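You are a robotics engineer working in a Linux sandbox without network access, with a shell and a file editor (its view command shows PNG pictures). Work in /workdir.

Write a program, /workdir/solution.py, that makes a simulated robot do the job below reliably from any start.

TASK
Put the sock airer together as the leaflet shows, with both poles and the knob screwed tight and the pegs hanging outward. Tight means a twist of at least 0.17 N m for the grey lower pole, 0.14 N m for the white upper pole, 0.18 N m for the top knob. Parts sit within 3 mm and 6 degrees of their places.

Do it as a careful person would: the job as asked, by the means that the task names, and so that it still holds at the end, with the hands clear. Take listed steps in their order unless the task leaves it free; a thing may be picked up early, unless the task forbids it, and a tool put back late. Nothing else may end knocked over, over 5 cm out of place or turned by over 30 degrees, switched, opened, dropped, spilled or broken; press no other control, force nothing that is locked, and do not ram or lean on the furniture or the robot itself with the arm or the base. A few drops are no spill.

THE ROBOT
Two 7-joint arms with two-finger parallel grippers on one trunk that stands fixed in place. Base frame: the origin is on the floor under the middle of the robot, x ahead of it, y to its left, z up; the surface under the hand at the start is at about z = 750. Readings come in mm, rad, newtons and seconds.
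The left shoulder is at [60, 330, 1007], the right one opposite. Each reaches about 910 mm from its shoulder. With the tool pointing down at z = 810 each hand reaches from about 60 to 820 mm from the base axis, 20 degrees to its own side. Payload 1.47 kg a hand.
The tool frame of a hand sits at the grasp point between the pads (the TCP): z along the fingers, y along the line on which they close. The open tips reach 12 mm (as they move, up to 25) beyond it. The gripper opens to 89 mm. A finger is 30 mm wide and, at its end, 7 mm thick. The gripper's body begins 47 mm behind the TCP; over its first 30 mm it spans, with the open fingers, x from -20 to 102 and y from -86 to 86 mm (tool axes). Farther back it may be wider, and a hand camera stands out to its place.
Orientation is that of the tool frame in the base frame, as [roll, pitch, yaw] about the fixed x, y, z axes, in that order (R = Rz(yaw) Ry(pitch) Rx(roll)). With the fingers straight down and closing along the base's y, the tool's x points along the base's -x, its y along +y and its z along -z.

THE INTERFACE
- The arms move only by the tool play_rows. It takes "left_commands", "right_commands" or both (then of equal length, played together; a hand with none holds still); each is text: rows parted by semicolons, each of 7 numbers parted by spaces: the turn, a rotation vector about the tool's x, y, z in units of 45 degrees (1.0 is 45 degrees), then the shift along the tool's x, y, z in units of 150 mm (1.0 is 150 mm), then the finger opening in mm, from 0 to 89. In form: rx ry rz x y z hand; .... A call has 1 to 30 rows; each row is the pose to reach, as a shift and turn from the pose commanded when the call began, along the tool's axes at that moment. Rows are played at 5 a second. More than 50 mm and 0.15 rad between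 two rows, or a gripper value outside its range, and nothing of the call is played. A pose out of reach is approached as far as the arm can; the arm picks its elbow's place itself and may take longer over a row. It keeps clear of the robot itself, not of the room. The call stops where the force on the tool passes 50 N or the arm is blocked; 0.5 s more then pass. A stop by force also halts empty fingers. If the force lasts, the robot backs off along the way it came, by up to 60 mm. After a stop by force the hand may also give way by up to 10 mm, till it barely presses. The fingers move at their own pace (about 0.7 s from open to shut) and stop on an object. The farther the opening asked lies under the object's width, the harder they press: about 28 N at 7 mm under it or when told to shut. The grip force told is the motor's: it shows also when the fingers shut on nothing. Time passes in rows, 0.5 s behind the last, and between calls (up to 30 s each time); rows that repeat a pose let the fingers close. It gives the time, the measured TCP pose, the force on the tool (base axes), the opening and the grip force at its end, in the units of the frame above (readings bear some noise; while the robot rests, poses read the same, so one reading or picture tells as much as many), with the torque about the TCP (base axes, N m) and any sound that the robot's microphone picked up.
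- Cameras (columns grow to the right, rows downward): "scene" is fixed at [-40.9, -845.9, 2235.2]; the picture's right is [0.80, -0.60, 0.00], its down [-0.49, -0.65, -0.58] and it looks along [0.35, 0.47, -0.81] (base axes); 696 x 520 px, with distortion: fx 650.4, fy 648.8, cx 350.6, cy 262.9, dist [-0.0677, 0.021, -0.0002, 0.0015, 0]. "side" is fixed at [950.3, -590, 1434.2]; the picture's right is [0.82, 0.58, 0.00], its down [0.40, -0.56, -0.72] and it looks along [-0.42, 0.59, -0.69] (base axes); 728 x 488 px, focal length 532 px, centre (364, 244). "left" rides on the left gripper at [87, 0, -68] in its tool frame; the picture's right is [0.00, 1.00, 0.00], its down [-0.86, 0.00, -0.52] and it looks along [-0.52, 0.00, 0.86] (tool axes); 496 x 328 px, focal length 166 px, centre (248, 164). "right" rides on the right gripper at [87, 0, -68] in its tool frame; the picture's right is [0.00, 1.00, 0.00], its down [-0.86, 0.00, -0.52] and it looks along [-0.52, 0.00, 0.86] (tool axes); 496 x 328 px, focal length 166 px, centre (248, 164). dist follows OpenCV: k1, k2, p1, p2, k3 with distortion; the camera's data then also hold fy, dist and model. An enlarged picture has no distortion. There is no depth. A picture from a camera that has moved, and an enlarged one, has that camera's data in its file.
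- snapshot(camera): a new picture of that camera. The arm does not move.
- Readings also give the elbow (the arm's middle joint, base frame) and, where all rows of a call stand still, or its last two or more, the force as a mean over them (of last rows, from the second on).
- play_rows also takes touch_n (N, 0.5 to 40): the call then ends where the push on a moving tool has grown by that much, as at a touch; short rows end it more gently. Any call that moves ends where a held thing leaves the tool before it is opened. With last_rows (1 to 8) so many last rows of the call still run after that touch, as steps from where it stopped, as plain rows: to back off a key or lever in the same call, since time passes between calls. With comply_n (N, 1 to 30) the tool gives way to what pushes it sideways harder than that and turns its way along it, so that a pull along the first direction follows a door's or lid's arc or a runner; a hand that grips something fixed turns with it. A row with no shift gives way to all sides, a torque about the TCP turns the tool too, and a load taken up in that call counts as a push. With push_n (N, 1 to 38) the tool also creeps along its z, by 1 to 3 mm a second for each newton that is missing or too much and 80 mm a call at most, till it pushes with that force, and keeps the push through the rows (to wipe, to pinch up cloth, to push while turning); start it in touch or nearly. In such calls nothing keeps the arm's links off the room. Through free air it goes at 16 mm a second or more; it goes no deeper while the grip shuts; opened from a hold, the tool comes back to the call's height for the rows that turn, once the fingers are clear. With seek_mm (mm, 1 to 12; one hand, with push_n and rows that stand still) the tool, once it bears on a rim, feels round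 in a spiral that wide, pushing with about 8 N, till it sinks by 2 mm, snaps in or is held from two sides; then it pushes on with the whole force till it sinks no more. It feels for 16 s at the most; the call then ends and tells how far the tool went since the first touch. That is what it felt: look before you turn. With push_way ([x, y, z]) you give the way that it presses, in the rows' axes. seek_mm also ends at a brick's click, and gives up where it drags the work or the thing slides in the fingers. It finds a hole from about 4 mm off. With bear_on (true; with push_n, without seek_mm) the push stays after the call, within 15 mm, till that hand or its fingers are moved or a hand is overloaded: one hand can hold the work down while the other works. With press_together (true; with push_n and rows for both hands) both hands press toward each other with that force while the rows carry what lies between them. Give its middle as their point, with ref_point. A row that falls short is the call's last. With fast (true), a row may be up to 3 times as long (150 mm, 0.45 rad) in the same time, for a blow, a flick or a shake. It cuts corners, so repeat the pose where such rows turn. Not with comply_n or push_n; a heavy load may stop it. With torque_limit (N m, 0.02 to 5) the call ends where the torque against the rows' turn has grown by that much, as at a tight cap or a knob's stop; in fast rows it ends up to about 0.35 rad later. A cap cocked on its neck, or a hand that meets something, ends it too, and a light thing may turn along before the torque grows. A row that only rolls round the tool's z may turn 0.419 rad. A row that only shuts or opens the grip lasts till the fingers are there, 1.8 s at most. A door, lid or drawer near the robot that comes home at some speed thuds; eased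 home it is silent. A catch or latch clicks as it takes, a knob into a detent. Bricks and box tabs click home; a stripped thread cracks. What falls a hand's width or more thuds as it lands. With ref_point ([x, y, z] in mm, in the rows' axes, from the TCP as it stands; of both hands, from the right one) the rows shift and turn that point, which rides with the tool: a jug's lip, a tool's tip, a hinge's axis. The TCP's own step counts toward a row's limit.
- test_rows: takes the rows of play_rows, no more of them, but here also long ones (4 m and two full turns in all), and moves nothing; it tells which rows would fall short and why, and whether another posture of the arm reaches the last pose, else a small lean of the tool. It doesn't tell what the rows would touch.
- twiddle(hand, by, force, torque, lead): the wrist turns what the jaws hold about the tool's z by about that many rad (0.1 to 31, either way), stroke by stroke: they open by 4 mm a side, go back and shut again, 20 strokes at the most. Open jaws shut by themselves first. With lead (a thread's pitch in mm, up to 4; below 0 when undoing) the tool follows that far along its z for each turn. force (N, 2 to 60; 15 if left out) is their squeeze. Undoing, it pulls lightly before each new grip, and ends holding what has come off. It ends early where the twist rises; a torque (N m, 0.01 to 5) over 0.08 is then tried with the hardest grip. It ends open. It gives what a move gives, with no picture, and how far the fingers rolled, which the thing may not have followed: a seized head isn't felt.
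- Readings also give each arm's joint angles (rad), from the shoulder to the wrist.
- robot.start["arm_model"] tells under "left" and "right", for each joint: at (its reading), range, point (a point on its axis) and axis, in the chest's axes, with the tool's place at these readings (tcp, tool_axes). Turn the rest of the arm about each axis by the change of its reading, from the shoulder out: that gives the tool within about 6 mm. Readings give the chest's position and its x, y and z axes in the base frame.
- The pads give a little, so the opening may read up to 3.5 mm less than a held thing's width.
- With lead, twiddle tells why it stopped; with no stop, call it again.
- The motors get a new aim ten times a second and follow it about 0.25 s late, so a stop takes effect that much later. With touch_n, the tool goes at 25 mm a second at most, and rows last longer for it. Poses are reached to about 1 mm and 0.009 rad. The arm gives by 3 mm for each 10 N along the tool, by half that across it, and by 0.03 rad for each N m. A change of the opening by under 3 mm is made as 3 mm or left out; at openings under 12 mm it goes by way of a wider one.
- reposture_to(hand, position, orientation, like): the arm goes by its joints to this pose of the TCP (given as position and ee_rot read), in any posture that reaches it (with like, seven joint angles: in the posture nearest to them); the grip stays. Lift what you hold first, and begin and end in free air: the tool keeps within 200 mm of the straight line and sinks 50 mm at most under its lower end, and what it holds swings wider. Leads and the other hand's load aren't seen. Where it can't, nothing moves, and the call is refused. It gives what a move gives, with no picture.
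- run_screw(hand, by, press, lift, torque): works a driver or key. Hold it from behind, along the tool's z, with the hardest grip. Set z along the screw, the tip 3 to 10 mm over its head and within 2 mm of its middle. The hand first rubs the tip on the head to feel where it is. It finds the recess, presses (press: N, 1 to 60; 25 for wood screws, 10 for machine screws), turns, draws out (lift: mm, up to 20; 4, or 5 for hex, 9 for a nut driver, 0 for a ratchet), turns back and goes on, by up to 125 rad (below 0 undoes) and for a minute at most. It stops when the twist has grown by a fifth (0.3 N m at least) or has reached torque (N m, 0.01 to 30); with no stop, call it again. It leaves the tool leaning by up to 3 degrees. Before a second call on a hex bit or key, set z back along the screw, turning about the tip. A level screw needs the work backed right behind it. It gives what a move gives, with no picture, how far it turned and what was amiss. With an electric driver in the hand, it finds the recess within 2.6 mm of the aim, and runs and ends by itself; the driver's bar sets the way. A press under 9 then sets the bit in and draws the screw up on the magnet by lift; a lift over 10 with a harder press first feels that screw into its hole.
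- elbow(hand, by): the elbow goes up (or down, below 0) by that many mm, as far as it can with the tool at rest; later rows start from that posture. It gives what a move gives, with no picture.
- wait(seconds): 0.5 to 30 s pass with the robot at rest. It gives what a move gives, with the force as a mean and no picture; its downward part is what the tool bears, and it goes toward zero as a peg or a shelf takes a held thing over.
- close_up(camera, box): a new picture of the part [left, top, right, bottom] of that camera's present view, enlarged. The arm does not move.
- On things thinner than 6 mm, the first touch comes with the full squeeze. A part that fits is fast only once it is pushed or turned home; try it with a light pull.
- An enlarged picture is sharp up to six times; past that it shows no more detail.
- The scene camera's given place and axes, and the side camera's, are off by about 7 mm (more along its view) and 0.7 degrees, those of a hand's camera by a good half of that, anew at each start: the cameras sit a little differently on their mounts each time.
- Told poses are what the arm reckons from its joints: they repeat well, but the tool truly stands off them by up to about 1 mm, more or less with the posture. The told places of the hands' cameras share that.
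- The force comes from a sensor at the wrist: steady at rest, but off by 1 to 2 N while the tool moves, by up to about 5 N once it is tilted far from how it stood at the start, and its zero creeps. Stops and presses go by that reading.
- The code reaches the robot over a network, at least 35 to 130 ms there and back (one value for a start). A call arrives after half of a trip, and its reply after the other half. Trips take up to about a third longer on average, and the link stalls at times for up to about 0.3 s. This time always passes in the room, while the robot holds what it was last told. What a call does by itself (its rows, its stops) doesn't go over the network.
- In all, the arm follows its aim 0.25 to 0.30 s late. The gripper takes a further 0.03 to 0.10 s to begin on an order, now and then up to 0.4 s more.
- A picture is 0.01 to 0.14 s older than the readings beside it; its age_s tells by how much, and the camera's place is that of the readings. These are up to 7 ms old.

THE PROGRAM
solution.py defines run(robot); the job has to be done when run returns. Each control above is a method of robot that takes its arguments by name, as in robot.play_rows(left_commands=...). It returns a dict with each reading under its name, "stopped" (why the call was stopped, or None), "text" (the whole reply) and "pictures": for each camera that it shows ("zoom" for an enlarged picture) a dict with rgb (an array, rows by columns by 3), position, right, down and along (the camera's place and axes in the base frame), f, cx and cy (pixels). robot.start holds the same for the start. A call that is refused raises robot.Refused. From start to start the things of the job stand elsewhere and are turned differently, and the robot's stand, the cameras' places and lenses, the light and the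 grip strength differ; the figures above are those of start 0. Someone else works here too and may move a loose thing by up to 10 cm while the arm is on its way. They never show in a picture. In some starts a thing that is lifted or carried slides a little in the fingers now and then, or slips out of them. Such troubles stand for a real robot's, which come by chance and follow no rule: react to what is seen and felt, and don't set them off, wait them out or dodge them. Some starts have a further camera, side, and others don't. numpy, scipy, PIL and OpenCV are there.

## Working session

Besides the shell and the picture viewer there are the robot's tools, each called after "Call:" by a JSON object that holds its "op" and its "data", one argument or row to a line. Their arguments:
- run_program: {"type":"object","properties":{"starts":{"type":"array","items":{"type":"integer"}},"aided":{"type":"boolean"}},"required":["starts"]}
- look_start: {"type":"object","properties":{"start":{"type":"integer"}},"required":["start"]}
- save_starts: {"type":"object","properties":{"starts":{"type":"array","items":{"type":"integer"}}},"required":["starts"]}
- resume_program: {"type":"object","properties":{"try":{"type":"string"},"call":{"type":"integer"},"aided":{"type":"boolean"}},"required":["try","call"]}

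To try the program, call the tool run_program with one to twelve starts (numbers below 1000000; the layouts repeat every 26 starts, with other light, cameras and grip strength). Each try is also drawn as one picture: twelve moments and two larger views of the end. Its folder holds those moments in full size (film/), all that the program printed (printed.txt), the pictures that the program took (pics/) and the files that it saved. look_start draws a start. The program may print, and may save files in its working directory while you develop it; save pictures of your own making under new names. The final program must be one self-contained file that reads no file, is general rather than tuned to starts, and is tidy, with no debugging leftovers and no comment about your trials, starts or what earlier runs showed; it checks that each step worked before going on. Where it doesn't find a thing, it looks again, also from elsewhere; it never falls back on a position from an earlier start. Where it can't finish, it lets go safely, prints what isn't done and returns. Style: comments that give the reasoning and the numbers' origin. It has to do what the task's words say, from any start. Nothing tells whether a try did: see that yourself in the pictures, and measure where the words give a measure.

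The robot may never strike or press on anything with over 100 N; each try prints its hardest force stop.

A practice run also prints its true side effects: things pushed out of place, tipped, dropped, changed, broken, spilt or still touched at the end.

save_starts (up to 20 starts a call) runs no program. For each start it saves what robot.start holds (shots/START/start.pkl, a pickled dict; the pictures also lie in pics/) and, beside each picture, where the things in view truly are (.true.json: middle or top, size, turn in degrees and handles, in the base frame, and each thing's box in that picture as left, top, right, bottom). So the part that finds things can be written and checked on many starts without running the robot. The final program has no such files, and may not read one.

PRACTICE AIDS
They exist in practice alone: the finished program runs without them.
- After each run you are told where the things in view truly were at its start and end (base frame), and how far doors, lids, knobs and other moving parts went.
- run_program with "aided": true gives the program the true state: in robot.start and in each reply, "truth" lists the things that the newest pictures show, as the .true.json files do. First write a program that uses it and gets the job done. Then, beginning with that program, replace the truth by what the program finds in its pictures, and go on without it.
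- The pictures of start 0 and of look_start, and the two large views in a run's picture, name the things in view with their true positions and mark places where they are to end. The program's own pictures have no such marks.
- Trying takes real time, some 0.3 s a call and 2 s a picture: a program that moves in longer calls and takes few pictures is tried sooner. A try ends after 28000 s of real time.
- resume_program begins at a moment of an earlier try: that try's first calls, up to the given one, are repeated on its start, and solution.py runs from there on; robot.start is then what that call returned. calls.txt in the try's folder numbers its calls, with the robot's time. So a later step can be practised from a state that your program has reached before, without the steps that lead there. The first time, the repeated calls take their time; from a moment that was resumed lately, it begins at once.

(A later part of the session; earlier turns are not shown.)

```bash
        y = foot.T[1, 3]
        leaflet = find_flat(LEAFLET, views, (650, y - 250), (1000, y + 250), range(-32, 33, 4))
        self.board = find_flat(BOARD, views[:1], (420, y + 150), (750, y + 450), range(-12, 13, 3))
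        self.rack = find_flat(RACK, views[1:], (420, y - 350), (750, y - 80), range(-12, 13, 3))
        self.fixtures = [leaflet, self.board, self.rack, Body(TROLLEY, pose(self.board.T[:3, 3])),
                         Body(LAUNDRY, pose(self.rack.T[:3, 3]))]
        self.airer.T = pose(foot.T[:3, 3])
        self.fitted = [Body(FOOT, np.eye(4), self.airer)]
        note(foot, *self.fixtures)  #DEV
        return views

    def calibrate(self):
        """Finds how the cameras sit on the hands, from views of the foot and of the fingertips."""
        foot, views, tips = self.fitted[0], [], []
        for hand in self.hands:
            for roll, bearing, lean in ((0, 180, 42), (-100, 130, 35), (-50, 180, 8), (30, 110, 42), (110, 190, 25)):
                for less in (1, 0.7, 0.4):
                    slant = (35 + less * (lean - 35)) * DEG     # 260 mm up, the fingers clear the poles
                    T = gaze(foot.middle, 260 / np.cos(slant), np.pi + hand.sign * less * (bearing - 180) * DEG,
                             slant, hand.sign * roll * less * DEG)
                    if self.visit(hand, T, hand.chain.posture(T, swivels=[0.0]), 40):
                        views += [hand.look(foot.middle, 85), hand.look(foot.middle, 20)]
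                        break
            self.overview(hand, foot.middle + (-170, 0, 290), 0)
            for opening, sides in ((30, [0]), (WIDE_OPEN, [-47, 47])):
                hand.fingers(opening)
                seen = [hand.look(apply(hand.T, (0, y, tip_of(opening) - 14)), 26) for y in sides]
                for view in seen:
                    view.own, view.station = [], Frame(shift(1e4 * (1 + len(tips))))
                    tips.append(Body(fingertips(hand.width), view.station.T))
                views += seen
        free = {hand.mount: (0.005, 2.5) for hand in self.hands} | {self.airer: (1e-4, 1e-4, 1e-4, 10, 10, 0.3)}
        free |= {view.station: STATION_SLACK for view in views if view.own}
        fit([foot, *tips], views, free, (10, 8, 6, 4, 3, 2, 1.5, 1, 1, 0.7))
        note("calibrated", len(views), foot, [round(float(b.quality), 2) for b in tips], *[inv(CAMERA_MOUNT) @ h.mount.T for h in self.hands])  #DEV

    def missing(self, shape):
        parts = self.loose + self.fitted + [hand.held for hand in self.hands if hand.held]
        return (6 if shape in (ARM, PEG) else 1) - sum(body.shape is shape for body in parts)

    def find(self, shape, views, low, high, fallen=False):
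        """Adds the parts of a shape that the views show between low and high (x, y) to the loose ones."""
        low = np.maximum(low, self.rack.T[:2, 3] - (205, 300))      # the table's front and right edges
        if shape is PEG:
            guesses = find_tinted(PEG, views, low, high, self.bodies, self.missing(PEG) + 1)
        elif shape is ARM and not fallen:
            guesses = [Body(ARM, self.rack.T @ shift(x, 50.5, 28) @ turn(-90 * DEG * Z)) for x in range(-125, 126, 50)]
        else:
            wide = list({view.station: view for view in sorted(views, key=lambda v: -v.f)}.values())
            guesses = [Body(shape, T) for _, T in sweep(shape, lies_of(shape, fallen), wide, low, high,
                                                        self.loose + self.fitted, most=10 if fallen else 4)]
        for body in guesses:
            near = best_views(views, body.middle, shape.radius)
            if self.measure(body, near, [body.T]) > 0.4 or shape is ARM:
                self.measure(body, near)
        for body in sorted(guesses, key=lambda body: -body.quality):
            alone = all(other.distance(body.middle[None])[0] > 1 and body.gap(other, 1) > -3.5
                        for other in self.loose + self.fitted)
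            if body.quality > DOUBTFUL and body.lowest > TABLE_Z - 4 and alone and self.missing(shape):
                self.lay_down(body)

    def take_stock(self, hand, shapes, aside=0.0, fallen=False):
        """Looks for parts all over one hand's half of the table."""
        views, fixture = self.overviews(hand, aside), self.board if hand is self.left else self.rack
        fit([fixture], [view for view in views if view.f < 1.2 * FOCAL], {fixture: FLAT}, (9, 6, 4, 3, 2, 1))
        for shape in shapes:
            self.find(shape, views, fixture.middle[:2] - (230, 310), fixture.middle[:2] + (340, 310), fallen)

    def look_for(self, shape, spot, span):
        """Looks for a part within span of a spot, from three sides."""
        views, spot = [], np.array([*spot[:2], TABLE_Z + 15])
        hand = self.left if spot[1] > self.airer.T[1, 3] else self.right
        views = self.look_round(hand, spot, span + shape.radius, 3, 190 + span, spread=40)
        for fallen in (False, True)[:1 + (shape is not PEG)]:
            if len(views) > 1 and self.missing(shape):
                self.find(shape, views, spot[:2] - span, spot[:2] + span, fallen)

    def search(self, shape):
        """Looks for a part: round the place where one was last seen, then all over, then from elsewhere."""
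        def searches():
            for spot in reversed(self.last_seen.pop(shape, [])):
                yield self.look_for(shape, spot, 125)
            for aside, hand in itertools.product((0, -90, 70), self.hands[::-1 if shape in (ARM, PEG) else 1]):
                yield self.take_stock(hand, [shape], aside, fallen=aside != 0)

        if not any(body.shape is shape for _ in searches() for body in self.loose):
            raise Trouble(f"the {shape.name} is nowhere to be seen")

    def lose(self, body):
        """Strikes a part from the scene, as it is not where it was thought to be."""
        note("LOST", body)  #DEV
        self.last_seen.setdefault(body.shape, []).append(body.middle)
        self.loose, self.fitted = ([other for other in bodies if other is not body] for bodies in (self.loose, self.fitted))
        for hand in self.hands:
            hand.held = None if hand.held is body else hand.held

    def refit_airer(self, views):
        """Follows the airer, which may have slid a little, and its hub, which turns freely at first."""
        held = [hand.held for hand in self.hands if hand.held]
        wheel = [body for body in self.fitted if body.shape in (HUB, ARM)]
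        start, results = self.airer.T, []
        for yaw in sorted(range(-30, 31, 5), key=abs) if wheel else ():
            self.airer.T = start @ turn(yaw * DEG * Z)
            results.append((fit(wheel, views, {self.airer: FLAT}, (6, 4, 2, 1), held + self.fitted), self.airer.T))
            if results[-1][0] > 0.8:
                break
        self.airer.T = max(results, key=lambda result: result[0], default=(0, start))[1]
        quality = fit(self.fitted, views, {self.airer: FLAT}, (2, 1) if wheel else FINE, held)
        if quality < DOUBTFUL:
            self.airer.T = start
        note("airer", quality, self.airer.T, len(results))  #DEV
        return quality

    def find_airer(self):
        """Finds the airer anew by its foot, within 130 mm of where it was."""
        middle = self.airer.T[:3, 3]
        for hand in self.hands[::1 if middle[1] > 0 else -1]:
            views = self.look_round(hand.other if hand.held else hand, middle, 170, 3, 340, self.fitted, spread=35)
            foot = find_flat(FOOT, views, middle[:2] - 130, middle[:2] + 130, step=4)
            self.airer.T = shift(*foot.T[:2, 3] - self.airer.T[:2, 3]) @ self.airer.T
            if self.refit_airer(views) > DOUBTFUL:
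                return
        self.airer.T = pose(middle, self.airer.T[:3, :3])
        raise Trouble("the airer is not to be seen")


E
cat > src/h_handle.py <<'E'
# ----------------------------------------------------------------------------------------
# Handling: taking, passing and setting down.
# ----------------------------------------------------------------------------------------
HOVER = 45.0        # the last mm before a grasp are gone straight, by feel
TOUCH = 6.0         # N: well over the 1 to 2 N by which the force is off while the tool moves


class Handling(Survey):
    def access(self, hand, T, width, ways, part=None, need=1.0):
        """Whether the hand can shut on a part or open at T, coming and going along the ways.

        Gives the widest opening that is clear and the joints at the first way's far end, or None.
        """
        obstacles = [body for body in self.bodies if body is not part]
        if not hand.chain.may_reach(T) or self.gap([Body(gripper(round(width)), T)], obstacles, 3, need) < need:
            return None
        for spare in (12, 7, 4):
            opening = min(WIDE_OPEN, round(width + 2 * spare))
            movers = [Body(gripper(opening), T @ shift(z=-back)) for back in (0, 10, 25, HOVER)]
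            if self.gap(movers, obstacles + [part] * bool(part), 3, need) >= need:
                q = hand.chain.posture(*[pose(way) @ T for way in ways], T)
                if q is None or min(self.limb_gap(hand, joints, False) for joints in (q, hand.chain.solve(T, q))) < 8:
                    return None
                return opening, q
        return None

    def picks(self, body):
        """The ways worth trying to take a part where it lies: cost, hand, grasp and tool pose."""
        skews = (0, 0.2, -0.2) if body.shape is PEG else (0,)       # a peg rolls that far as the pads shut on it
        for grasp, spin in itertools.product(grasps_of(body.shape), spins_of(body.shape)):
            square = body.world @ spin @ grasp.T
            for skew, hand in itertools.product(skews, self.hands) if square[2, 2] < -0.55 else ():
                T = shift(z=11 * abs(skew)) @ square @ about(tip_of(grasp.width) * Z, turn(skew * X))
                outward = T[:3, 3] - hand.chain.points[1]
                if hand.chain.may_reach(T) and (not skew or grasp.width < 15):
                    awkward = angle(T[:3, 2], -Z) + 0.1 * angle(T[:2, 0], outward[:2]) ** 2 + 8 * abs(skew)
                    yield grasp.cost + awkward + max(0, -hand.sign * T[1, 3]) / 100, hand, grasp, T

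    def close_on(self, hand, T, grasp, body):
        """Goes the last way to T by feel and shuts the fingers; backs off if the part is not between them."""
        opening, began = hand.opening, T @ shift(z=5 - HOVER)
        stopped = hand.line(began, touch_n=TOUCH) or hand.line(T, 4, touch_n=TOUCH)
        if stopped and apart(hand.T, T)[0] < 3:     # the tips have met what the part lies on
            stopped = hand.line(hand.T @ shift(z=-1))
        if not stopped:
            hand.fingers(0)
        if stopped or not max(1.5, grasp.width - 5) < hand.width < grasp.width + 6:
            width = hand.width
            hand.fingers(opening)
            hand.line(began, 10)
            raise Trouble(f"the fingers {'met something' if stopped else f'shut to {width} mm'} at the {body.shape.name}")
        body.ride_on(hand)
        hand.held, hand.grasp = body, grasp

    def pick(self, hand, body, grasp, T, opening, q):
        note("PICK", hand.side, body, "w", grasp.width, "cost", grasp.cost, grasp.final, T, opening)  #DEV
        hand.fingers(opening)
        self.travel(hand, T @ shift(z=-HOVER), q)
        # It may have been moved meanwhile. Its height is known, so one picture tells where it is.
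        ground = Frame(pose(body.middle))
        body.ride_on(ground)
        relative = inv(ground.T) @ T
        quality = fit([body], [hand.look(body.middle, body.shape.radius + 5)], {ground: FLAT}, FINE, self.bodies)
        body.ride_on(None)
        moved = (ground.T @ relative - T)[:3, 3]
        note("hover", quality, moved, heading(ground.T) / DEG)  #DEV
        try:
            if quality < DOUBTFUL or norm(moved) > 5:
                raise Trouble(f"the {body.shape.name} is not where it was")
            self.close_on(hand, ground.T @ relative if body.shape in (ARM, PEG) else pose(moved) @ T, grasp, body)
        except Trouble:
            self.lose(body)
            raise
        self.loose.remove(body)
        # The pads centre and square what they shut on.
        planned = min((inv(spin @ grasp.T) for spin in spins_of(body.shape)), key=lambda T: apart(T, body.T)[1])
        starts = [planned, body.T]
        stopped = hand.line(shift(z=15) @ hand.aim, 3, touch_n=12) or hand.line(shift(z=HOVER - 15) @ hand.aim, 10)
        if stopped:
            raise Trouble(f"lifting the {body.shape.name} was stopped: {stopped}")
        self.check_held(hand, starts)

    def check_held(self, hand, starts=()):
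        """Measures how a part sits in the fingers, with the hand's own camera if that is enough."""
        body = hand.held
        before = body.T
        starts = [*starts, *(before @ shake for shake in shakes_of(body.shape))]
        views = [hand.look(body.middle, body.shape.radius + 8)]
        if self.measure(body, views, starts) < LIKELY:
            body.T = before
            middle = apply(hand.T, tip_of(hand.width) * Z)
            views += self.look_round(hand.other, middle, 1.6 * body.shape.radius, 2, 280, [body], leans=(50, 70))
            if body.shape.tint in ("orange", "teal", "blue"):
                starts += [inv(hand.T) @ T for _, T in carve(body.shape, views, middle, 0.7 * body.shape.radius, self.bodies)]
            pivots = [about(tip_of(hand.width) * Z, turn(a * DEG * Y)) @ before for a in (25, -25, 45, -45, 70, -70)]
            self.measure(body, views, starts + pivots)
        note("held", body.quality, inv(before) @ body.T)  #DEV
        if body.quality < DOUBTFUL:
            body.T = before
            self.set_down(hand)
            raise Trouble(f"how the {body.shape.name} sits in the fingers is not to be seen")

    def let_go(self, hand, opening, carrier=None):
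        """Opens the fingers, by a little first so as not to flick the part, and backs off."""
        if hand.held and hand.held.carrier is hand:
            hand.held.ride_on(carrier)
        hand.held = None
        hand.fingers(min(opening, hand.width + 8))
        hand.aim = hand.T
        hand.fingers(opening)
        hand.line(hand.aim @ shift(z=-HOVER), 10)

    def meeting(self, giver, given, taken):
        """Where the part is best passed on, above the airer's top: its pose, and each arm's joints; or None."""
        taker = giver.other
        if norm(given.pads - taken.pads) < 15 or any(
                Body(gripper(min(WIDE_OPEN, round(given.width + more))), given.T).gap(
                    Body(gripper(min(WIDE_OPEN, round(taken.width + 20 - more))), taken.T), 5) < 4 for more in (0, 20)):
            return None
        middle = (given.pads + taken.pads) / 2
        facing = swing(given.T[:3, 2] - taken.T[:3, 2], -giver.sign * Y) @ pose(-middle)
        x, y = self.airer.T[:2, 3]
        poses = [shift(x + 20, y / 2 + aside, 1050) @ turn(yaw * DEG * Z) @ turn(roll * DEG * Y) @ facing
                 for aside in (-90, 0) for yaw in (0, 25, -25) for roll in range(0, 360, 30)]
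        ahead = unit(0.4 * X - Z)
        for P in sorted(poses, key=lambda P: -round(apply(P, middle + given.T[:3, 2] + taken.T[:3, 2]) @ ahead - apply(P, middle) @ ahead, 1))[:36]:
            A, B = P @ given.T, P @ taken.T
            qa = giver.chain.posture(A, A @ shift(z=-HOVER))
            qb = None if qa is None else taker.chain.posture(B @ shift(z=-HOVER), B)
            if qb is not None:
                limbs = giver.chain.limbs(qa)[:, None] - taker.chain.limbs(taker.chain.solve(B, qb))
                hands = [Body(gripper(WIDE_OPEN), T) for T in (A, B)]
                if min((norm(limbs) - LIMB_RADII - LIMB_RADII[:, None]).min(), self.gap(hands, self.bodies),
                       self.limb_gap(giver, qa, False), self.limb_gap(taker, qb, False)) > 20:
                    return P, qa, qb
        return None

    def hand_over(self, giver, taken, P, qa, qb):
        body, taker = giver.held, giver.other
        note("PASS", giver.side, body.shape.name, "to w", taken.width, taken.T, taken.final, P)  #DEV
        if self.hand_gap(giver, qa, 25) < 25:
            self.travel(taker, taker.home)
        self.travel(giver, P @ inv(body.T), qa)
        taker.fingers(taken.width + 20)
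        self.travel(taker, P @ taken.T @ shift(z=-HOVER), qb)
        before = body.T
        self.measure(body, [hand.look(body.middle, body.shape.radius + 5) for hand in self.hands])
        note("passing", body.quality, inv(before) @ body.T)  #DEV
        if body.quality < DOUBTFUL or apart(before, body.T)[1] > 0.35:
            raise Trouble(f"the {body.shape.name} has shifted in the fingers")
        self.close_on(taker, body.world @ taken.T, taken, body)
        self.let_go(giver, giver.width + 20)
        body.T = inv(taken.T)
        self.check_held(taker)

    def set_down(self, hand):
        """Lowers what the hand holds onto a free spot, upright if it can stand, and lets go."""
        body = hand.held
        tools = [turn(yaw * DEG * Z) @ DOWN for yaw in range(-90, 91, 45)]
        upright = [spin @ inv(body.T) for spin in spins_of(body.shape)[::2]] * (body.shape not in (ARM, PEG))
        spots = lattice(self.rack.T[:2, 3] - (130, 160), self.board.T[:2, 3] + (130, 260), 20).reshape(-1, 2)
        spots = spots[np.argsort(norm(spots - hand.home[:2, 3] - (130, 0)))]
        for group, spot in itertools.product((upright, tools), spots):
            around = circle(12) * (body.shape.radius + 5) + (*spot, TABLE_Z)
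            under, over = (np.min([other.distance(around + z * Z) for other in self.bodies], 0) for z in (4, 14))
            if over.min() < 5 or under.min() < 0 <= under.max():
                continue
            for tool in group:
                placed = Body(body.shape, tool @ body.T)
                T = shift(*spot - placed.middle[:2], TABLE_Z + BOARD_THICK * (under.min() < 0) + 4 - placed.lowest) @ tool
                if access := self.access(hand, T, hand.width, [HOVER * Z, -HOVER * T[:3, 2]]):
                    note("SET DOWN", hand.side, body.shape.name, T)  #DEV
                    self.travel(hand, shift(z=HOVER) @ T, access[1])
                    hand.line(shift(z=-30) @ T, 2, touch_n=4)
                    self.let_go(hand, access[0])
                    return self.lose(body)
        raise Trouble(f"there is no room to set the {body.shape.name} down")


E
cat > src/z_job.py <<'E'
# ----------------------------------------------------------------------------------------
# The job.
# ----------------------------------------------------------------------------------------
class Step:
    """A step of the leaflet: parts of a shape go down over depth mm onto a base, to their seats
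    in the airer's frame. Threaded parts stop short by their thread and are then twisted tight."""

    def __init__(self, shape, base, height, depth, radius=0.0, twist=0.0):
        self.shape, self.base, self.depth, self.twist = shape, base, depth, twist
        self.seats = [spin @ shift(radius, 0, height) for spin in SIXTHS[:6 if radius else 1]]


# Each height is that of the parts under it.
STEPS = [Step(DISH, FOOT, 15.8, 18), Step(LOWER, FOOT, 19.7, 14.5, twist=0.17), Step(UPPER, LOWER, 89.7, 13, twist=0.14),
         Step(HUB, UPPER, 153.7, 58), Step(ARM, HUB, 171.7, 28, radius=22), Step(DISC, UPPER, 181.7, 30),
         Step(KNOB, UPPER, 197.7, 14, twist=0.18), Step(PEG, ARM, 181.5, 15, radius=120)]
THREAD = 9.0            # mm, at most, by which a threaded part stands proud before it is turned
TWIST_MARGIN = 0.07     # N m: the wrist's torque reading is off by up to 0.03
PASS_COST = 1.5         # what passing a part to the other hand counts, against an awkward grasp


class Job(Handling):
    def __init__(self, robot):
        super().__init__(robot)
        self.seats = {}         # where each fitted part belongs

    # -- getting ready --
    def survey(self):
        self.loose = []
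        self.find_fixtures()
        self.calibrate()
        self.seats[self.fitted[0]] = np.eye(4)
        self.take_stock(self.left, [DISH, HUB, DISC, KNOB, LOWER, UPPER])
        self.take_stock(self.right, [ARM, PEG])

    def site(self):
        """Where the foot is best drawn to: both hands have to reach over the whole airer, whose
        arms should not roof over the parts that are needed after them."""
        now = self.airer.T[:3, 3]
        front = self.rack.T[0, 3] - 195 + 75 + 10       # the table's edge lies 195 mm before the rack's middle
        later = [body.middle[:2] for body in self.loose if body.shape in (DISC, KNOB, ARM, PEG)]

        def cost(spot):
            far = sum(max(0, norm(spot[:2] - hand.chain.points[1, :2]) - 530) for hand in self.hands)
            return far + 2 * max([0] + [195 - norm(spot[:2] - part) for part in later]) + 0.2 * norm(spot - now)

        spots = lattice((front, now[1] - 60, TABLE_Z), (max(front, now[0]), now[1] + 60, TABLE_Z), 10).reshape(-1, 3)
        for spot in sorted([now, *spots], key=cost):
            way = [Body(FOOT, pose(place)) for place in np.linspace(spot, now, 6, endpoint=False)]
            if spot is now or all(foot.gap(body, 15) > 12 for foot in way for body in self.fixtures + self.loose):
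                return spot

    def draw_foot(self):
        """Slides the foot to its site. It is too heavy to lift; a pad pushes its stud, which lies
        loosely between the fingers, so that the hand may lean for reach."""
        for _ in range(3):
            foot, way = self.fitted[0], self.site() - self.airer.T[:3, 3]
            note("DRAW", way)  #DEV
            if norm(way) < 25:
                return
            hands = self.hands[::1 if foot.middle[1] > 0 else -1]
            for lean, hand, k in itertools.product((0, 0.17, 0.3), hands, (1, -1)):
                approach = apply(turn(lean * unit(cross(foot.middle - hand.chain.points[1], Z))), -Z)
                T = frame_zy(apply(foot.world, (20 + 18 * lean) * Z) - tip_of(20) * approach, approach, k * way)
                access = self.access(hand, T, 12, [-HOVER * approach, way, way / 2], foot)
                if access:
                    break
            else:
                raise Trouble("the foot is out of reach")
            hand.fingers(20)
            self.travel(hand, T @ shift(z=-HOVER), access[1])
            before = foot.middle
            if self.refit_airer([hand.look(before, 85)]) > DOUBTFUL and norm(foot.middle - before) < 4:
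                if not hand.line(T, 4, touch_n=TOUCH):
                    hand.line(pose(way + 8 * unit(way)) @ T, 5, touch_n=25)     # 6 mm of play, and the arm gives 2
                    hand.line(pose(-5 * unit(way)) @ hand.T)
                    self.airer.T = shift(*(hand.T - T)[:2, 3]) @ self.airer.T
                hand.line(hand.T @ shift(z=-HOVER), 10)
            self.find_airer()
        raise Trouble("the foot does not follow the hand")

    # -- fetching a part --
    def free_seats(self, step):
        return [seat for seat in step.seats if not any(self.seats[body] is seat for body in self.fitted)]

    def fitting(self, hand, grasp, step):
        """A free seat that the hand reaches with that grasp, the farthest first: the seat, the
        tool's pose there, the opening and the joints above it; or None."""
        shoulder = hand.chain.points[1]
        options = [(seat, self.airer.T @ seat @ spin @ grasp.T)
                   for seat in self.free_seats(step) * grasp.final for spin in spins_of(step.shape)]

        def cost(option):
            outward = apply(self.airer.T, option[0][:3, 3]) - shoulder
            return angle(option[1][:2, 0], outward[:2]) / 2 - 3 * option[1][:2, 2] @ unit(outward[:2]) - norm(outward) / 30

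        for seat, T in sorted(options, key=cost):
            if access := self.access(hand, T, grasp.width, [(step.depth + 30) * Z, -HOVER * T[:3, 2]], need=0.5):
                return seat, T, *access
        return None

    def planner(self, step):
        """Gives plan(hand, grasp, passes): the next move on the way from that grasp to a seat
        with just so many passes from hand to hand, or None."""
        firm = sorted(grasps_of(step.shape), key=lambda grasp: grasp.cost + angle(grasp.T[:3, 2], -Z) * grasp.final)
        firm = [grasp for grasp in firm if step.shape is not PEG or grasp.cost < 0.7]

        @functools.cache
        def plan(hand, grasp, passes):
            if not passes:
                return self.fitting(hand, grasp, step)
            for taken in firm:
                if norm(taken.pads - grasp.pads) > 25 * (step.shape is PEG) and plan(hand.other, taken, passes - 1):
                    for spin in spins_of(step.shape)[::2]:
                        if meeting := self.meeting(hand, grasp, taken.spun(spin)):
                            return taken.spun(spin), *meeting
            return None

        return plan

    def take(self, step, plan):
        """Picks up the part of that step that is easiest to bring to a seat."""
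        if not any(body.shape is step.shape for body in self.loose):
            self.search(step.shape)
        parts = sorted((body for body in self.loose if body.shape is step.shape),
                       key=lambda body: norm(body.middle - self.airer.T[:3, 3]))
        for body in parts:
            options = [(cost + PASS_COST * passes, passes, *pick) for cost, *pick in self.picks(body) for passes in range(3)]
            accesses = {}
            for _, passes, hand, grasp, T in sorted(options, key=lambda option: option[0]):
                if passes or grasp.final:
                    if id(T) not in accesses:
                        accesses[id(T)] = self.access(hand, T, grasp.width, [-HOVER * T[:3, 2], HOVER * Z], body)
                    if accesses[id(T)] and plan(hand, grasp, passes):
                        return self.pick(hand, body, grasp, T, *accesses[id(T)])
            note("no grasp", body, len(accesses), sum(map(bool, accesses.values())))  #DEV
        for body in parts:
            self.lose(body)
        raise Trouble(f"there is no getting at the {step.shape.name}")

    def fetch(self, step):
        """Gets a part of that step into a hand that can fit it; gives the hand and the fitting."""
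        if not any(hand.held for hand in self.hands):
            self.take(step, self.planner(step))
        for _ in range(4):
            hand, plan = self.left if self.left.held else self.right, self.planner(step)
            grasp = Grasp(inv(hand.held.T), hand.width, final=hand.grasp.final)
            if fitting := plan(hand, grasp, 0):
                return hand, *fitting
            passing = plan(hand, grasp, 1) or plan(hand, grasp, 2)
            if not passing:
                break
            self.hand_over(hand, *passing)
        self.set_down(self.left if self.left.held else self.right)
        raise Trouble(f"the {step.shape.name} cannot be fitted as it is held")

    # -- fitting it --
    def base_of(self, step, seat):
        return min((body for body in self.fitted if body.shape is step.base),
                   key=lambda body: norm(body.middle - apply(self.airer.T, seat[:3, 3])))

    def place_of(self, step, seat, body):
        """Where a part belongs, going by its base as that was measured. A round part keeps its turn."""
        base = self.base_of(step, seat)
        place = base.world @ inv(self.seats[base]) @ seat
        if len(step.seats) > 1:
            return place
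        return pose(place[:3, 3]) @ swing(body.world[:3, 2], place[:3, 2]) @ pose(R=body.world[:3, :3])

    def line_up(self, hand, step, seat):
        """Measures the held part and its base in the same pictures, so that the errors of the
        arms' readings cancel, and gives the tool's pose with the part seated."""
        body, base = hand.held, self.base_of(step, seat)
        point = apply(self.airer.T @ seat, (25 * (body.shape is ARM), 0, step.depth))
        radius = max(55, body.shape.radius + 10)
        views = [hand.look(point, radius)]
        views += self.look_round(hand.other, point, radius, 2, 230, [body, *self.fitted], leans=(45, 58, 70))
        if self.refit_airer(views) < DOUBTFUL:
            self.travel(hand, hand.home)
            self.find_airer()
            raise Trouble("the airer is not where it was")
        before = body.T  #DEV
        if self.measure(body, views) < DOUBTFUL:
            raise Trouble(f"the {body.shape.name} has shifted in the fingers")
        free = {view.station: STATION_SLACK for view in views[1:]}
        free |= {body: (0.1, 3), self.airer: (1e-4, 1e-4, 0.02, 2, 2, 0.5), base: (0.015 if len(step.seats) > 1 else 0.002, 0.3)}
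        near = [other for other in self.fitted if other is base or other.distance(point[None], 99)[0] < 60]
        fit([body, *near], views, free, (2, 1.5, 1, 0.7, 0.7), self.fitted)
        note("lined up", len(views), body.quality, inv(before) @ body.T, "base", base.quality, inv(self.seats[base]) @ base.T, self.airer.T[2, 3])  #DEV
        return self.place_of(step, seat, body) @ inv(body.T)

    def insert(self, hand, step, T):
        """Lowers the held part to T by feel; if it lands on a rim, it feels round for the way in."""
        def proud():
            return hand.T[2, 3] - T[2, 3] - THREAD * bool(step.twist)

        hand.trim(shift(z=step.depth + 3) @ T, step=3, touch_n=TOUCH)
        hand.line(shift(z=-6) @ hand.aim, 1, touch_n=3) or hand.line(shift(z=-step.depth) @ hand.aim, 2, touch_n=4)
        note("proud", (hand.T - T)[:3, 3])  #DEV
        down = (-hand.T[2, :3]).tolist()
        if proud() > 1.5:
            hand.play([hand.aim] * 2, push_n=6, seek_mm=2.5, push_way=down)
            note("proud after seek", (hand.T - T)[:3, 3])  #DEV
        if proud() > 2.5 or hand.width < 1.5:
            hand.line(shift(z=T[2, 3] + step.depth + 20 - hand.T[2, 3]) @ hand.T, 4, touch_n=12)
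            raise Trouble(f"the {step.shape.name} does not go down")

    def inspect(self, hand, step, body):
        """Measures a part on the airer: how far it stands over its place, beside it, and turned."""
        seat = self.seats[body]
        place = self.place_of(step, seat, body)
        point, radius = apply(place, body.shape.middle), max(55, body.shape.radius + 15)
        views = [view for view in (hand.look(point, radius), hand.other.look(point, radius)) if view]
        for again in (False, True):
            if again:
                views += self.look_round(hand, point, radius, 2, but=self.fitted, leans=(45, 58))
            others = self.fitted
            self.fitted = [other for other in others if other is not body]
            self.refit_airer(views, [body])
            self.fitted = others
            place = self.place_of(step, seat, body)
            starts = [shift(z=z) @ place @ shake for shake in shakes_of(body.shape)[:6] for z in (0, 5, 10, step.depth)]
            if self.measure(body, views, [inv(self.airer.T) @ T for T in starts]) > LIKELY:
                break
        off = inv(self.place_of(step, seat, body)) @ body.world
        note("INSPECT", body, off, "z %.1f" % body.T[2, 3])  #DEV
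        if body.quality < DOUBTFUL:
            self.lose(body)
            raise Trouble(f"the {step.shape.name} is not on the airer")
        return off[2, 3], norm(off[:2, 3]), norm(turn_of(off))

    def take_off(self, body, why):
        """Counts a badly fitted part as loose, to be picked up anew."""
        self.fitted.remove(body)
        body.ride_on(None)
        self.loose.append(body)
        raise Trouble(f"the {body.shape.name} {why}")

    def fit_part(self, step):
        hand, seat, T, opening, q = self.fetch(step)
        body = hand.held
        note("FIT", hand.side, step.shape.name, seat[:3, 3], T)  #DEV
        self.travel(hand, shift(z=step.depth + 30) @ T, q)
        for _ in range(3):
            if hand.line(shift(z=step.depth + 9) @ T, 5, touch_n=TOUCH):
                hand.line(shift(z=8) @ hand.T)
            guess, T = T, self.line_up(hand, step, seat)
            if apart(guess, T)[0] < 6 and apart(guess, T)[1] < 0.1:
                break
        self.insert(hand, step, T)
        self.let_go(hand, opening, self.airer)
        if body.shape is HUB:       # the airer's frame turns with its slots
            body.ride_on(None)
            self.airer.T = pose(self.airer.T[:3, 3]) @ turn(heading(body.T) * Z)
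            body.ride_on(self.airer)
        self.fitted.append(body)
        self.seats[body] = seat
        over, beside, turned = self.inspect(hand, step, body)
        if over > 2 + THREAD * bool(step.twist) or beside > 2.5 or turned > (8 if step.twist else 5.5) * DEG:
            self.take_off(body, "does not sit in its place")

    def tighten(self, step):
        """Screws a part down from straight above till the twist is reached, and sees that it is down."""
        body = next(body for body in self.fitted if body.shape is step.shape)
        grasp = grasps_of(step.shape)[0]
        axis = apply(body.world, grasp.pads)
        options = [(hand, shift(*axis[:2], body.world[2, 3]) @ spin @ grasp.T)
                   for hand in sorted(self.hands, key=lambda hand: norm(hand.T[:3, 3] - axis))
                   for spin in sorted(spins_of(step.shape), key=lambda spin: -(spin @ grasp.T)[0, 0])]
        for hand, T in options:
            if access := self.access(hand, T, grasp.width, [HOVER * Z], body, need=0.5):
                break
        else:
            raise Trouble(f"the {step.shape.name} is out of reach")
        hand.fingers(access[0])
        self.travel(hand, shift(z=HOVER) @ T, access[1])
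        tight, stopped = False, hand.line(T, 4, touch_n=TOUCH)
        for _ in range(4):
            if not stopped:
                reply = hand.call("twiddle", hand=hand.side, by=18, force=20, torque=step.twist + TWIST_MARGIN, lead=1.25)
                tight = "rose to the torque" in reply["text"]
                stopped = reply["stopped"] or "stopped:" in reply["text"]
        self.let_go(hand, access[0])
        over, _, _ = self.inspect(hand, step, body)
        if not tight or over > 2:
            raise Trouble(f"the {step.shape.name} is not screwed tight")

    # -- the whole --
    def recover(self):
        """After trouble: sees what the hands still hold, and how."""
        for hand in self.hands:
            if hand.held:
                hand.fingers(0)
                if hand.width < 1.5:
                    self.lose(hand.held)
                else:
                    self.check_held(hand)

    def persist(self, action, *arguments, attempts=6):
        for attempt in range(attempts):
            try:
                if attempt:
                    self.recover()
                return action(*arguments)
            except Trouble as trouble:
                note("TROUBLE", trouble)  #DEV
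                if attempt == attempts - 1:
                    raise

    def assemble(self):
        self.persist(self.survey)
        checkpoint(self, "survey")  #DEV
        self.persist(self.draw_foot)
        self.build()

    def build(self):
        for step in STEPS:
            while self.free_seats(step):
                checkpoint(self, step.shape.name[:4] + str(len(self.free_seats(step))))  #DEV
                self.persist(self.fit_part, step)
                if step.twist:
                    checkpoint(self, step.shape.name[:4] + "t")  #DEV
                    self.persist(self.tighten, step)
        checkpoint(self, "end")  #DEV

    def leave(self):
        for hand in self.hands:
            if hand.held:
                self.set_down(hand)
        for hand in self.hands:
            self.travel(hand, hand.home)


def run(robot):
    job = Job(robot)
    globals()["_SCENE"] = job  #DEV
    try:
        job.assemble()
        print("The airer is put together.")
    except Trouble as trouble:
        print("Not done:", trouble)
    job.leave()
E
python - <<'E'
def sub(f,a,b,n=1):
    s=open(f).read(); assert a in s,(f,a); open(f,'w').write(s.replace(a,b,n))
f='/workdir/src/g_survey.py'
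sub(f,'def refit_airer(self, views):','def refit_airer(self, views, blockers=()):')
sub(f,'held = [hand.held for hand in self.hands if hand.held]\n        wheel','held = [*blockers, *(hand.held for hand in self.hands if hand.held)]\n        wheel')
sub(f,'views, spot = [], np.array','spot = np.array')
f='/workdir/src/d_robot.py'
sub(f,'''    def posture(self''','''    def may_reach(self, T):
        """A quick test: the wrist, 250 mm behind the TCP, is at most 740 mm from the shoulder."""
        return math.dist(T[:3, 3] - 250 * T[:3, 2], self.points[1]) < 740

    def posture(self''')
sub(f,'''        wrist = apply(T, -250 * Z) - self.points[1]
        if norm(wrist) > 740:
            return None
''','''        if not all(map(self.may_reach, (T, *then))):
            return None
        wrist = apply(T, -250 * Z) - self.points[1]
''')
f='/workdir/src/e_scene.py'
sub(f,'''        self.airer = Frame''','''        self.last_seen = {}                 # for each shape, where parts of it went missing
        self.airer = Frame''')
sub(f,'''    # -- looking --
''','''    def visit(self, hand, T, q, need):
        """Travels to T if the hand has need mm of room there and a way to it; tells whether it did."""
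        if q is None or self.hand_gap(hand, q, need + 5, False) < need or not self.route(hand, T, q, False):
            return False
        self.travel(hand, T, q)
        return True

    # -- looking --
''')
sub(f,'''            q = hand.chain.posture(T)
            if q is not None and self.hand_gap(hand, q, 35, False) >= 30:
                self.travel(hand, T, q)
                return hand.look()''','''            if self.visit(hand, T, hand.chain.posture(T), 30):
                return hand.look()''')
f='/workdir/dev/mock.py'
sub(f,"SEATS={DISH:14,LOWER:17.5,UPPER:87.5,HUB:151.5,ARM:169.5,DISC:179.5,KNOB:195.5,PEG:179.5}; TWIDDLE_TEXT='tight'","SEATS={DISH:15.8,LOWER:19.7,UPPER:89.7,HUB:153.7,ARM:171.7,DISC:181.7,KNOB:197.7,PEG:181.5}; TWIDDLE_TEXT='stopped: the twist at the wrist rose to the torque asked for'")
sub(f,"            s.grip(h,r[6]); hit","""            F=s.stack[0]; p=apply(inv(h.T),apply(F.T,30*Z))
            if len(s.stack)==1 and h.w==20 and abs(p[0])<15 and 6<abs(p[1])<14 and 0<p[2]<25: F.T=shift(*(h.T[:2,1]*(np.sign(p[1])*6-p[1])))@F.T
            s.grip(h,r[6]); hit""")
E
cat >> dev/debug.py <<'E'
SH={s.name:s for s in (FOOT,DISH,HUB,ARM,PEG,RACK,LOWER,UPPER,DISC,KNOB,BOARD,LEAFLET,TROLLEY,LAUNDRY)}
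def checkpoint(S,tag):
    B=lambda L:[(b.shape.name,b.T,b.quality) for b in L]
    pickle.dump(dict(fix=B(S.fixtures),loose=B(S.loose),fitted=B(S.fitted),seats=[S.seats[b] for b in S.fitted],airer=S.airer.T,hands=[(h.mount.T,h.gains,h.opening) for h in S.hands],call=_CLOCK[1],clock=_CLOCK[0],at=[h.T for h in S.hands]),open(f'state_{tag}.pkl','wb')); note('=== SAVED',tag)
def restore(S,robot):
    import glob
    for path in sorted(glob.glob('/workdir/runs/*/state_*.pkl'))[::-1]:
        d=pickle.load(open(path,'rb'))
        if 'at' in d and all(apart(h.T,T)[0]<1.5 for h,T in zip(S.hands,d['at'])) and abs(d['clock']-robot.start['clock'])<40: break
    else: raise Exception('no state')
    set_state(S,d); note('RESTORED',path); return path
def set_state(S,d):
    def B(L,c=None):
        out=[Body(SH[n],T,c) for n,T,q in L]
        for b,l in zip(out,L): b.quality=l[2]
        return out
    S.fixtures,S.loose,S.fitted,S.airer.T=B(d['fix']),B(d['loose']),B(d['fitted'],S.airer),d['airer']; _CLOCK[1]=d['call']; S.board,S.rack=S.fixtures[1:3]
    for b,T in zip(S.fitted,d['seats']): S.seats[b]=min([np.eye(4)]+[s for st in STEPS if st.shape is b.shape for s in st.seats],key=lambda s:apart(s,T)[0])
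    for h,(m,g,o) in zip(S.hands,d['hands']): h.mount.T,h.gains,h.opening=m,g,o
E
cat > dev/resume.py <<'E'
_assemble=Job.assemble
def _resume(self):
    robot=self.left.robot
    if robot.start['clock']<5: return _assemble(self)
    path=restore(self,robot)
    if 'survey' in path: self.persist(self.draw_foot)
    if path.endswith('t.pkl'): self.persist(self.tighten,[s for s in STEPS if s.shape is self.fitted[-1].shape][0])
    self.build()
Job.assemble=_resume
E
cat > ev <<'E'
#!/bin/bash
# ev RUN [FROM] [TO]: the log without the calls
f=/workdir/runs/$1/log.txt; [ -f $f ] || f=/tmp/mock_$1/log.txt
sed -n "/${2:-.}/,/${3:-zzzz}/p" $f | grep -v '   \. [lr] ' | sed -E "s/ +/ /g; s/\[ /[/g; s/ \]/]/g" | cut -c1-${W:-190}
E
chmod +x ev; python build.py dev/resume.py && timeout 550 python dev/mock.py 1 2>&1 | tail; ./ev 1 | tail -70
```

```text
1944 lines
Not done: no clear way for the left hand
mock 1 done: clock 284 calls 174 cpu 37
[10 18 3 p4] <foot [677. 2.6 750.] tilt0.0 yaw-0.0 q0.87> <leaflet [820.5 -17.3 750.] tilt0.0 yaw-1.7 q0.95> <board [575.7 255.4 750.] tilt0.0 yaw0.1 q0.81> <rack [580.2 -187.9 750.] tilt0.0
[60 105 7 p30] calibrated 24 <foot [676.9 2.7 750.1] tilt0.0 yaw-0.0 q0.91> [0.77, 0.55, 0.55, 0.9, 0.55, 0.55] T([0. 1.57 -1.] [0.2 -0. -0.1]) T([-0.03 1.47 -1.07] [0.2 0. 0.])
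[73 119 8 p39] found <dish [692.8 290.9 758.4] tilt0.4 yaw-7.5 q0.79>
[73 119 9 p39] found <hub [468.7 335.3 759.3] tilt1.8 yaw-5.9 q0.76>
[73 119 11 p39] found <lock disc [478.4 184.5 758.9] tilt1.5 yaw-0.1 q0.80>
[73 119 11 p39] found <knob [545.2 374.8 758.5] tilt1.9 yaw-0.0 q0.97>
[73 119 12 p39] found <grey pole [733.6 168. 758.] tilt0.1 yaw-0.0 q0.95>
[73 119 13 p39] found <white pole [619.9 181.1 758.1] tilt0.4 yaw-0.0 q0.90>
[86 135 16 p48] found <arm [608.5 -139.8 779.] tilt0.7 yaw-94.8 q0.96>
[86 135 16 p48] found <arm [459.2 -126.8 778.1] tilt0.6 yaw-94.9 q0.95>
[86 135 16 p48] found <arm [509.4 -131.2 778.7] tilt2.1 yaw-94.7 q0.95>
[86 135 16 p48] found <arm [658.8 -144. 778.5] tilt0.4 yaw-94.8 q0.94>
[86 135 16 p48] found <arm [708.3 -148.1 779.1] tilt0.6 yaw-94.9 q0.87>
[86 135 16 p48] found <arm [559. -135.4 778.8] tilt1.8 yaw-94.7 q0.73>
[86 135 23 p48] found <peg [787.7 -181.9 756.] tilt66.8 yaw178.8 q0.92>
[86 135 23 p48] found <peg [565.2 -403.1 757.5] tilt85.4 yaw105.9 q0.90>
[86 135 23 p48] found <peg [389.9 -254.6 774.1] tilt153.8 yaw70.9 q0.88>
[86 135 23 p48] found <peg [494.2 -373.9 762.] tilt74.6 yaw146.0 q0.88>
[86 135 23 p48] found <peg [726.3 -264.7 764.4] tilt74.6 yaw-46.3 q0.87>
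[86 135 23 p48] found <peg [614. -397.8 758.7] tilt92.6 yaw59.5 q0.83>
[86 135 23 p48] === SAVED survey
[86 135 23 p48] DRAW [-207.23 0. -0.1]
[89 141 23 p49] airer 0.89 T([677.37 3.76 750.19] [0. -0. 0.]) 0
[100 165 24 p52] airer 0.95 T([467.93 3.35 750.2] [0. -0. 0.]) 0
[100 165 24 p52] DRAW [0. 0. 0.]
[100 165 24 p52] === SAVED dish1
[100 165 24 p52] PICK left <dish [692.8 290.9 758.4] tilt0.4 yaw-7.5 q0.79> w 3 cost 0 True T([674.14 231.04 789.51] [-164.1 25.3 -2.6]) 27
[104 170 24 p53] hover 0.81 [0.22 -0.26 -0.02] -0.01
[110 179 25 p54] held 0.76 T([-0.2 -0.9 -0.1] [0.1 -0.4 0.])
[110 179 25 p54] FIT left dish [0. 0. 15.8] T([406.27 3.1 797.45] [-119.7 119.8 -14.2])
[119 191 26 p57] airer 0.85 T([467.87 2.7 750.24] [0. -0. 0.]) 0
[119 191 27 p57] lined up 3 0.83 T([0.21 0.42 -0.29] [0.1 0.2 -0.]) base 0.86 T([-0. 0.01 0.18] [-0. 0. 0.]) 750.75
[122 197 27 p57] proud [-0.05 0.03 0.17]
[127 201 27 p59] airer 0.74 T([467.66 3.2 750.76] [0. -0. 0.]) 0
[127 201 28 p59] INSPECT <dish [467.7 3.3 766.8] tilt0.0 yaw-72.5 q0.84> T([-0.04 0.04 0.04] [0. 0. -0.]) z 16.0
[127 201 28 p59] === SAVED grey1
[127 201 28 p59] PICK left <grey pole [733.6 168. 758.] tilt0.1 yaw-0.0 q0.95> w 24 cost 0 True T([733.43 167.98 825.05] [-177.2 31.2 -0.2]) 48
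[132 208 28 p60] hover 0.83 [-0.22 0.01 0.02] -0.13
[138 216 28 p61] held 0.89 T([0.34 -0.18 0.86] [-0.1 -0.3 0.1])
[138 216 28 p61] FIT left grey pole [0. 0. 19.7] T([467.66 3.24 836.66] [-169. 61.5 0.5])
[148 232 31 p64] airer 0.77 T([467.52 2.49 750.45] [0. -0. 0.1]) 0
[148 232 31 p64] lined up 3 0.96 T([-0.14 0.06 -0.37] [0.1 0.4 0.]) base 0.77 T([-0.04 0.15 0.26] [-0. 0. 0.]) 750.67
[151 238 31 p64] proud [-0.07 0.05 -0.21]
[156 242 31 p66] airer 0.86 T([467.33 3.07 750.68] [0. -0. 0.2]) 0
[156 242 31 p66] INSPECT <grey pole [467.5 3.1 770.4] tilt0.7 yaw-19.9 q0.96> T([0.21 -0.04 -0.2] [-0.2 -0.7 0.]) z 19.8
[156 242 31 p66] === SAVED greyt
[165 272 31 p68] airer 0.86 T([467.24 2.87 750.68] [0. -0. 0.3]) 0
[165 272 31 p68] INSPECT <grey pole [467.6 3.6 771.] tilt0.0 yaw-19.8 q0.88> T([0.21 0.65 0.33] [0. 0. -0.]) z 20.3
[165 272 31 p68] === SAVED whit1
[165 272 32 p68] PICK left <white pole [619.9 181.1 758.1] tilt0.4 yaw-0.0 q0.90> w 22 cost 0 True T([609.66 184.41 814.7] [157.4 -28. 65.4]) 46
[167 277 33 p68] no way T([467. 3.5 882.5] [-180. -0. -0.]) [0.68 0.26 0. 1.96 -0. 0.92 0.68] 17 85.00 T([579.65 195.12 846.48] [157.4 -28. 65.4]) [0.16 0.3 0. 2.54 -0.27 -0.49 0.1] 17 85.00
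[167 277 33 p68] TROUBLE no clear way for the left hand
[167 277 33 p68] PICK left <white pole [619.9 181.1 758.1] tilt0.4 yaw-0.0 q0.90> w 22 cost 0 True T([609.66 184.41 814.7] [157.4 -28. 65.4]) 46
[168 278 34 p68] no way T([467. 3.5 882.5] [-180. -0. -0.]) [0.68 0.26 0. 1.96 -0. 0.92 0.68] 17 85.00 T([579.65 195.12 846.48] [157.4 -28. 65.4]) [0.16 0.3 0. 2.54 -0.27 -0.49 0.1] 17 85.00
[168 278 34 p68] TROUBLE no clear way for the left hand
[168 278 34 p68] PICK left <white pole [619.9 181.1 758.1] tilt0.4 yaw-0.0 q0.90> w 22 cost 0 True T([609.66 184.41 814.7] [157.4 -28. 65.4]) 46
[169 279 35 p68] no way T([467. 3.5 882.5] [-180. -0. -0.]) [0.68 0.26 0. 1.96 -0. 0.92 0.68] 17 85.00 T([579.65 195.12 846.48] [157.4 -28. 65.4]) [0.16 0.3 0. 2.54 -0.27 -0.49 0.1] 17 85.00
[169 279 35 p68] TROUBLE no clear way for the left hand
[169 279 35 p68] PICK left <white pole [619.9 181.1 758.1] tilt0.4 yaw-0.0 q0.90> w 22 cost 0 True T([609.66 184.41 814.7] [157.4 -28. 65.4]) 46
[170 279 35 p68] no way T([467. 3.5 882.5] [-180. -0. -0.]) [0.68 0.26 0. 1.96 -0. 0.92 0.68] 17 85.00 T([579.65 195.12 846.48] [157.4 -28. 65.4]) [0.16 0.3 0. 2.54 -0.27 -0.49 0.1] 17 85.00
[170 279 35 p68] TROUBLE no clear way for the left hand
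[170 279 35 p68] PICK left <white pole [619.9 181.1 758.1] tilt0.4 yaw-0.0 q0.90> w 22 cost 0 True T([609.66 184.41 814.7] [157.4 -28. 65.4]) 46
[171 280 36 p68] no way T([467. 3.5 882.5] [-180. -0. -0.]) [0.68 0.26 0. 1.96 -0. 0.92 0.68] 17 85.00 T([579.65 195.12 846.48] [157.4 -28. 65.4]) [0.16 0.3 0. 2.54 -0.27 -0.49 0.1] 17 85.00
[171 280 36 p68] TROUBLE no clear way for the left hand
[171 280 36 p68] PICK left <white pole [619.9 181.1 758.1] tilt0.4 yaw-0.0 q0.90> w 22 cost 0 True T([609.66 184.41 814.7] [157.4 -28. 65.4]) 46
[172 281 37 p68] no way T([467. 3.5 882.5] [-180. -0. -0.]) [0.68 0.26 0. 1.96 -0. 0.92 0.68] 17 85.00 T([579.65 195.12 846.48] [157.4 -28. 65.4]) [0.16 0.3 0. 2.54 -0.27 -0.49 0.1] 17 85.00
[172 281 37 p68] TROUBLE no clear way for the left hand
```

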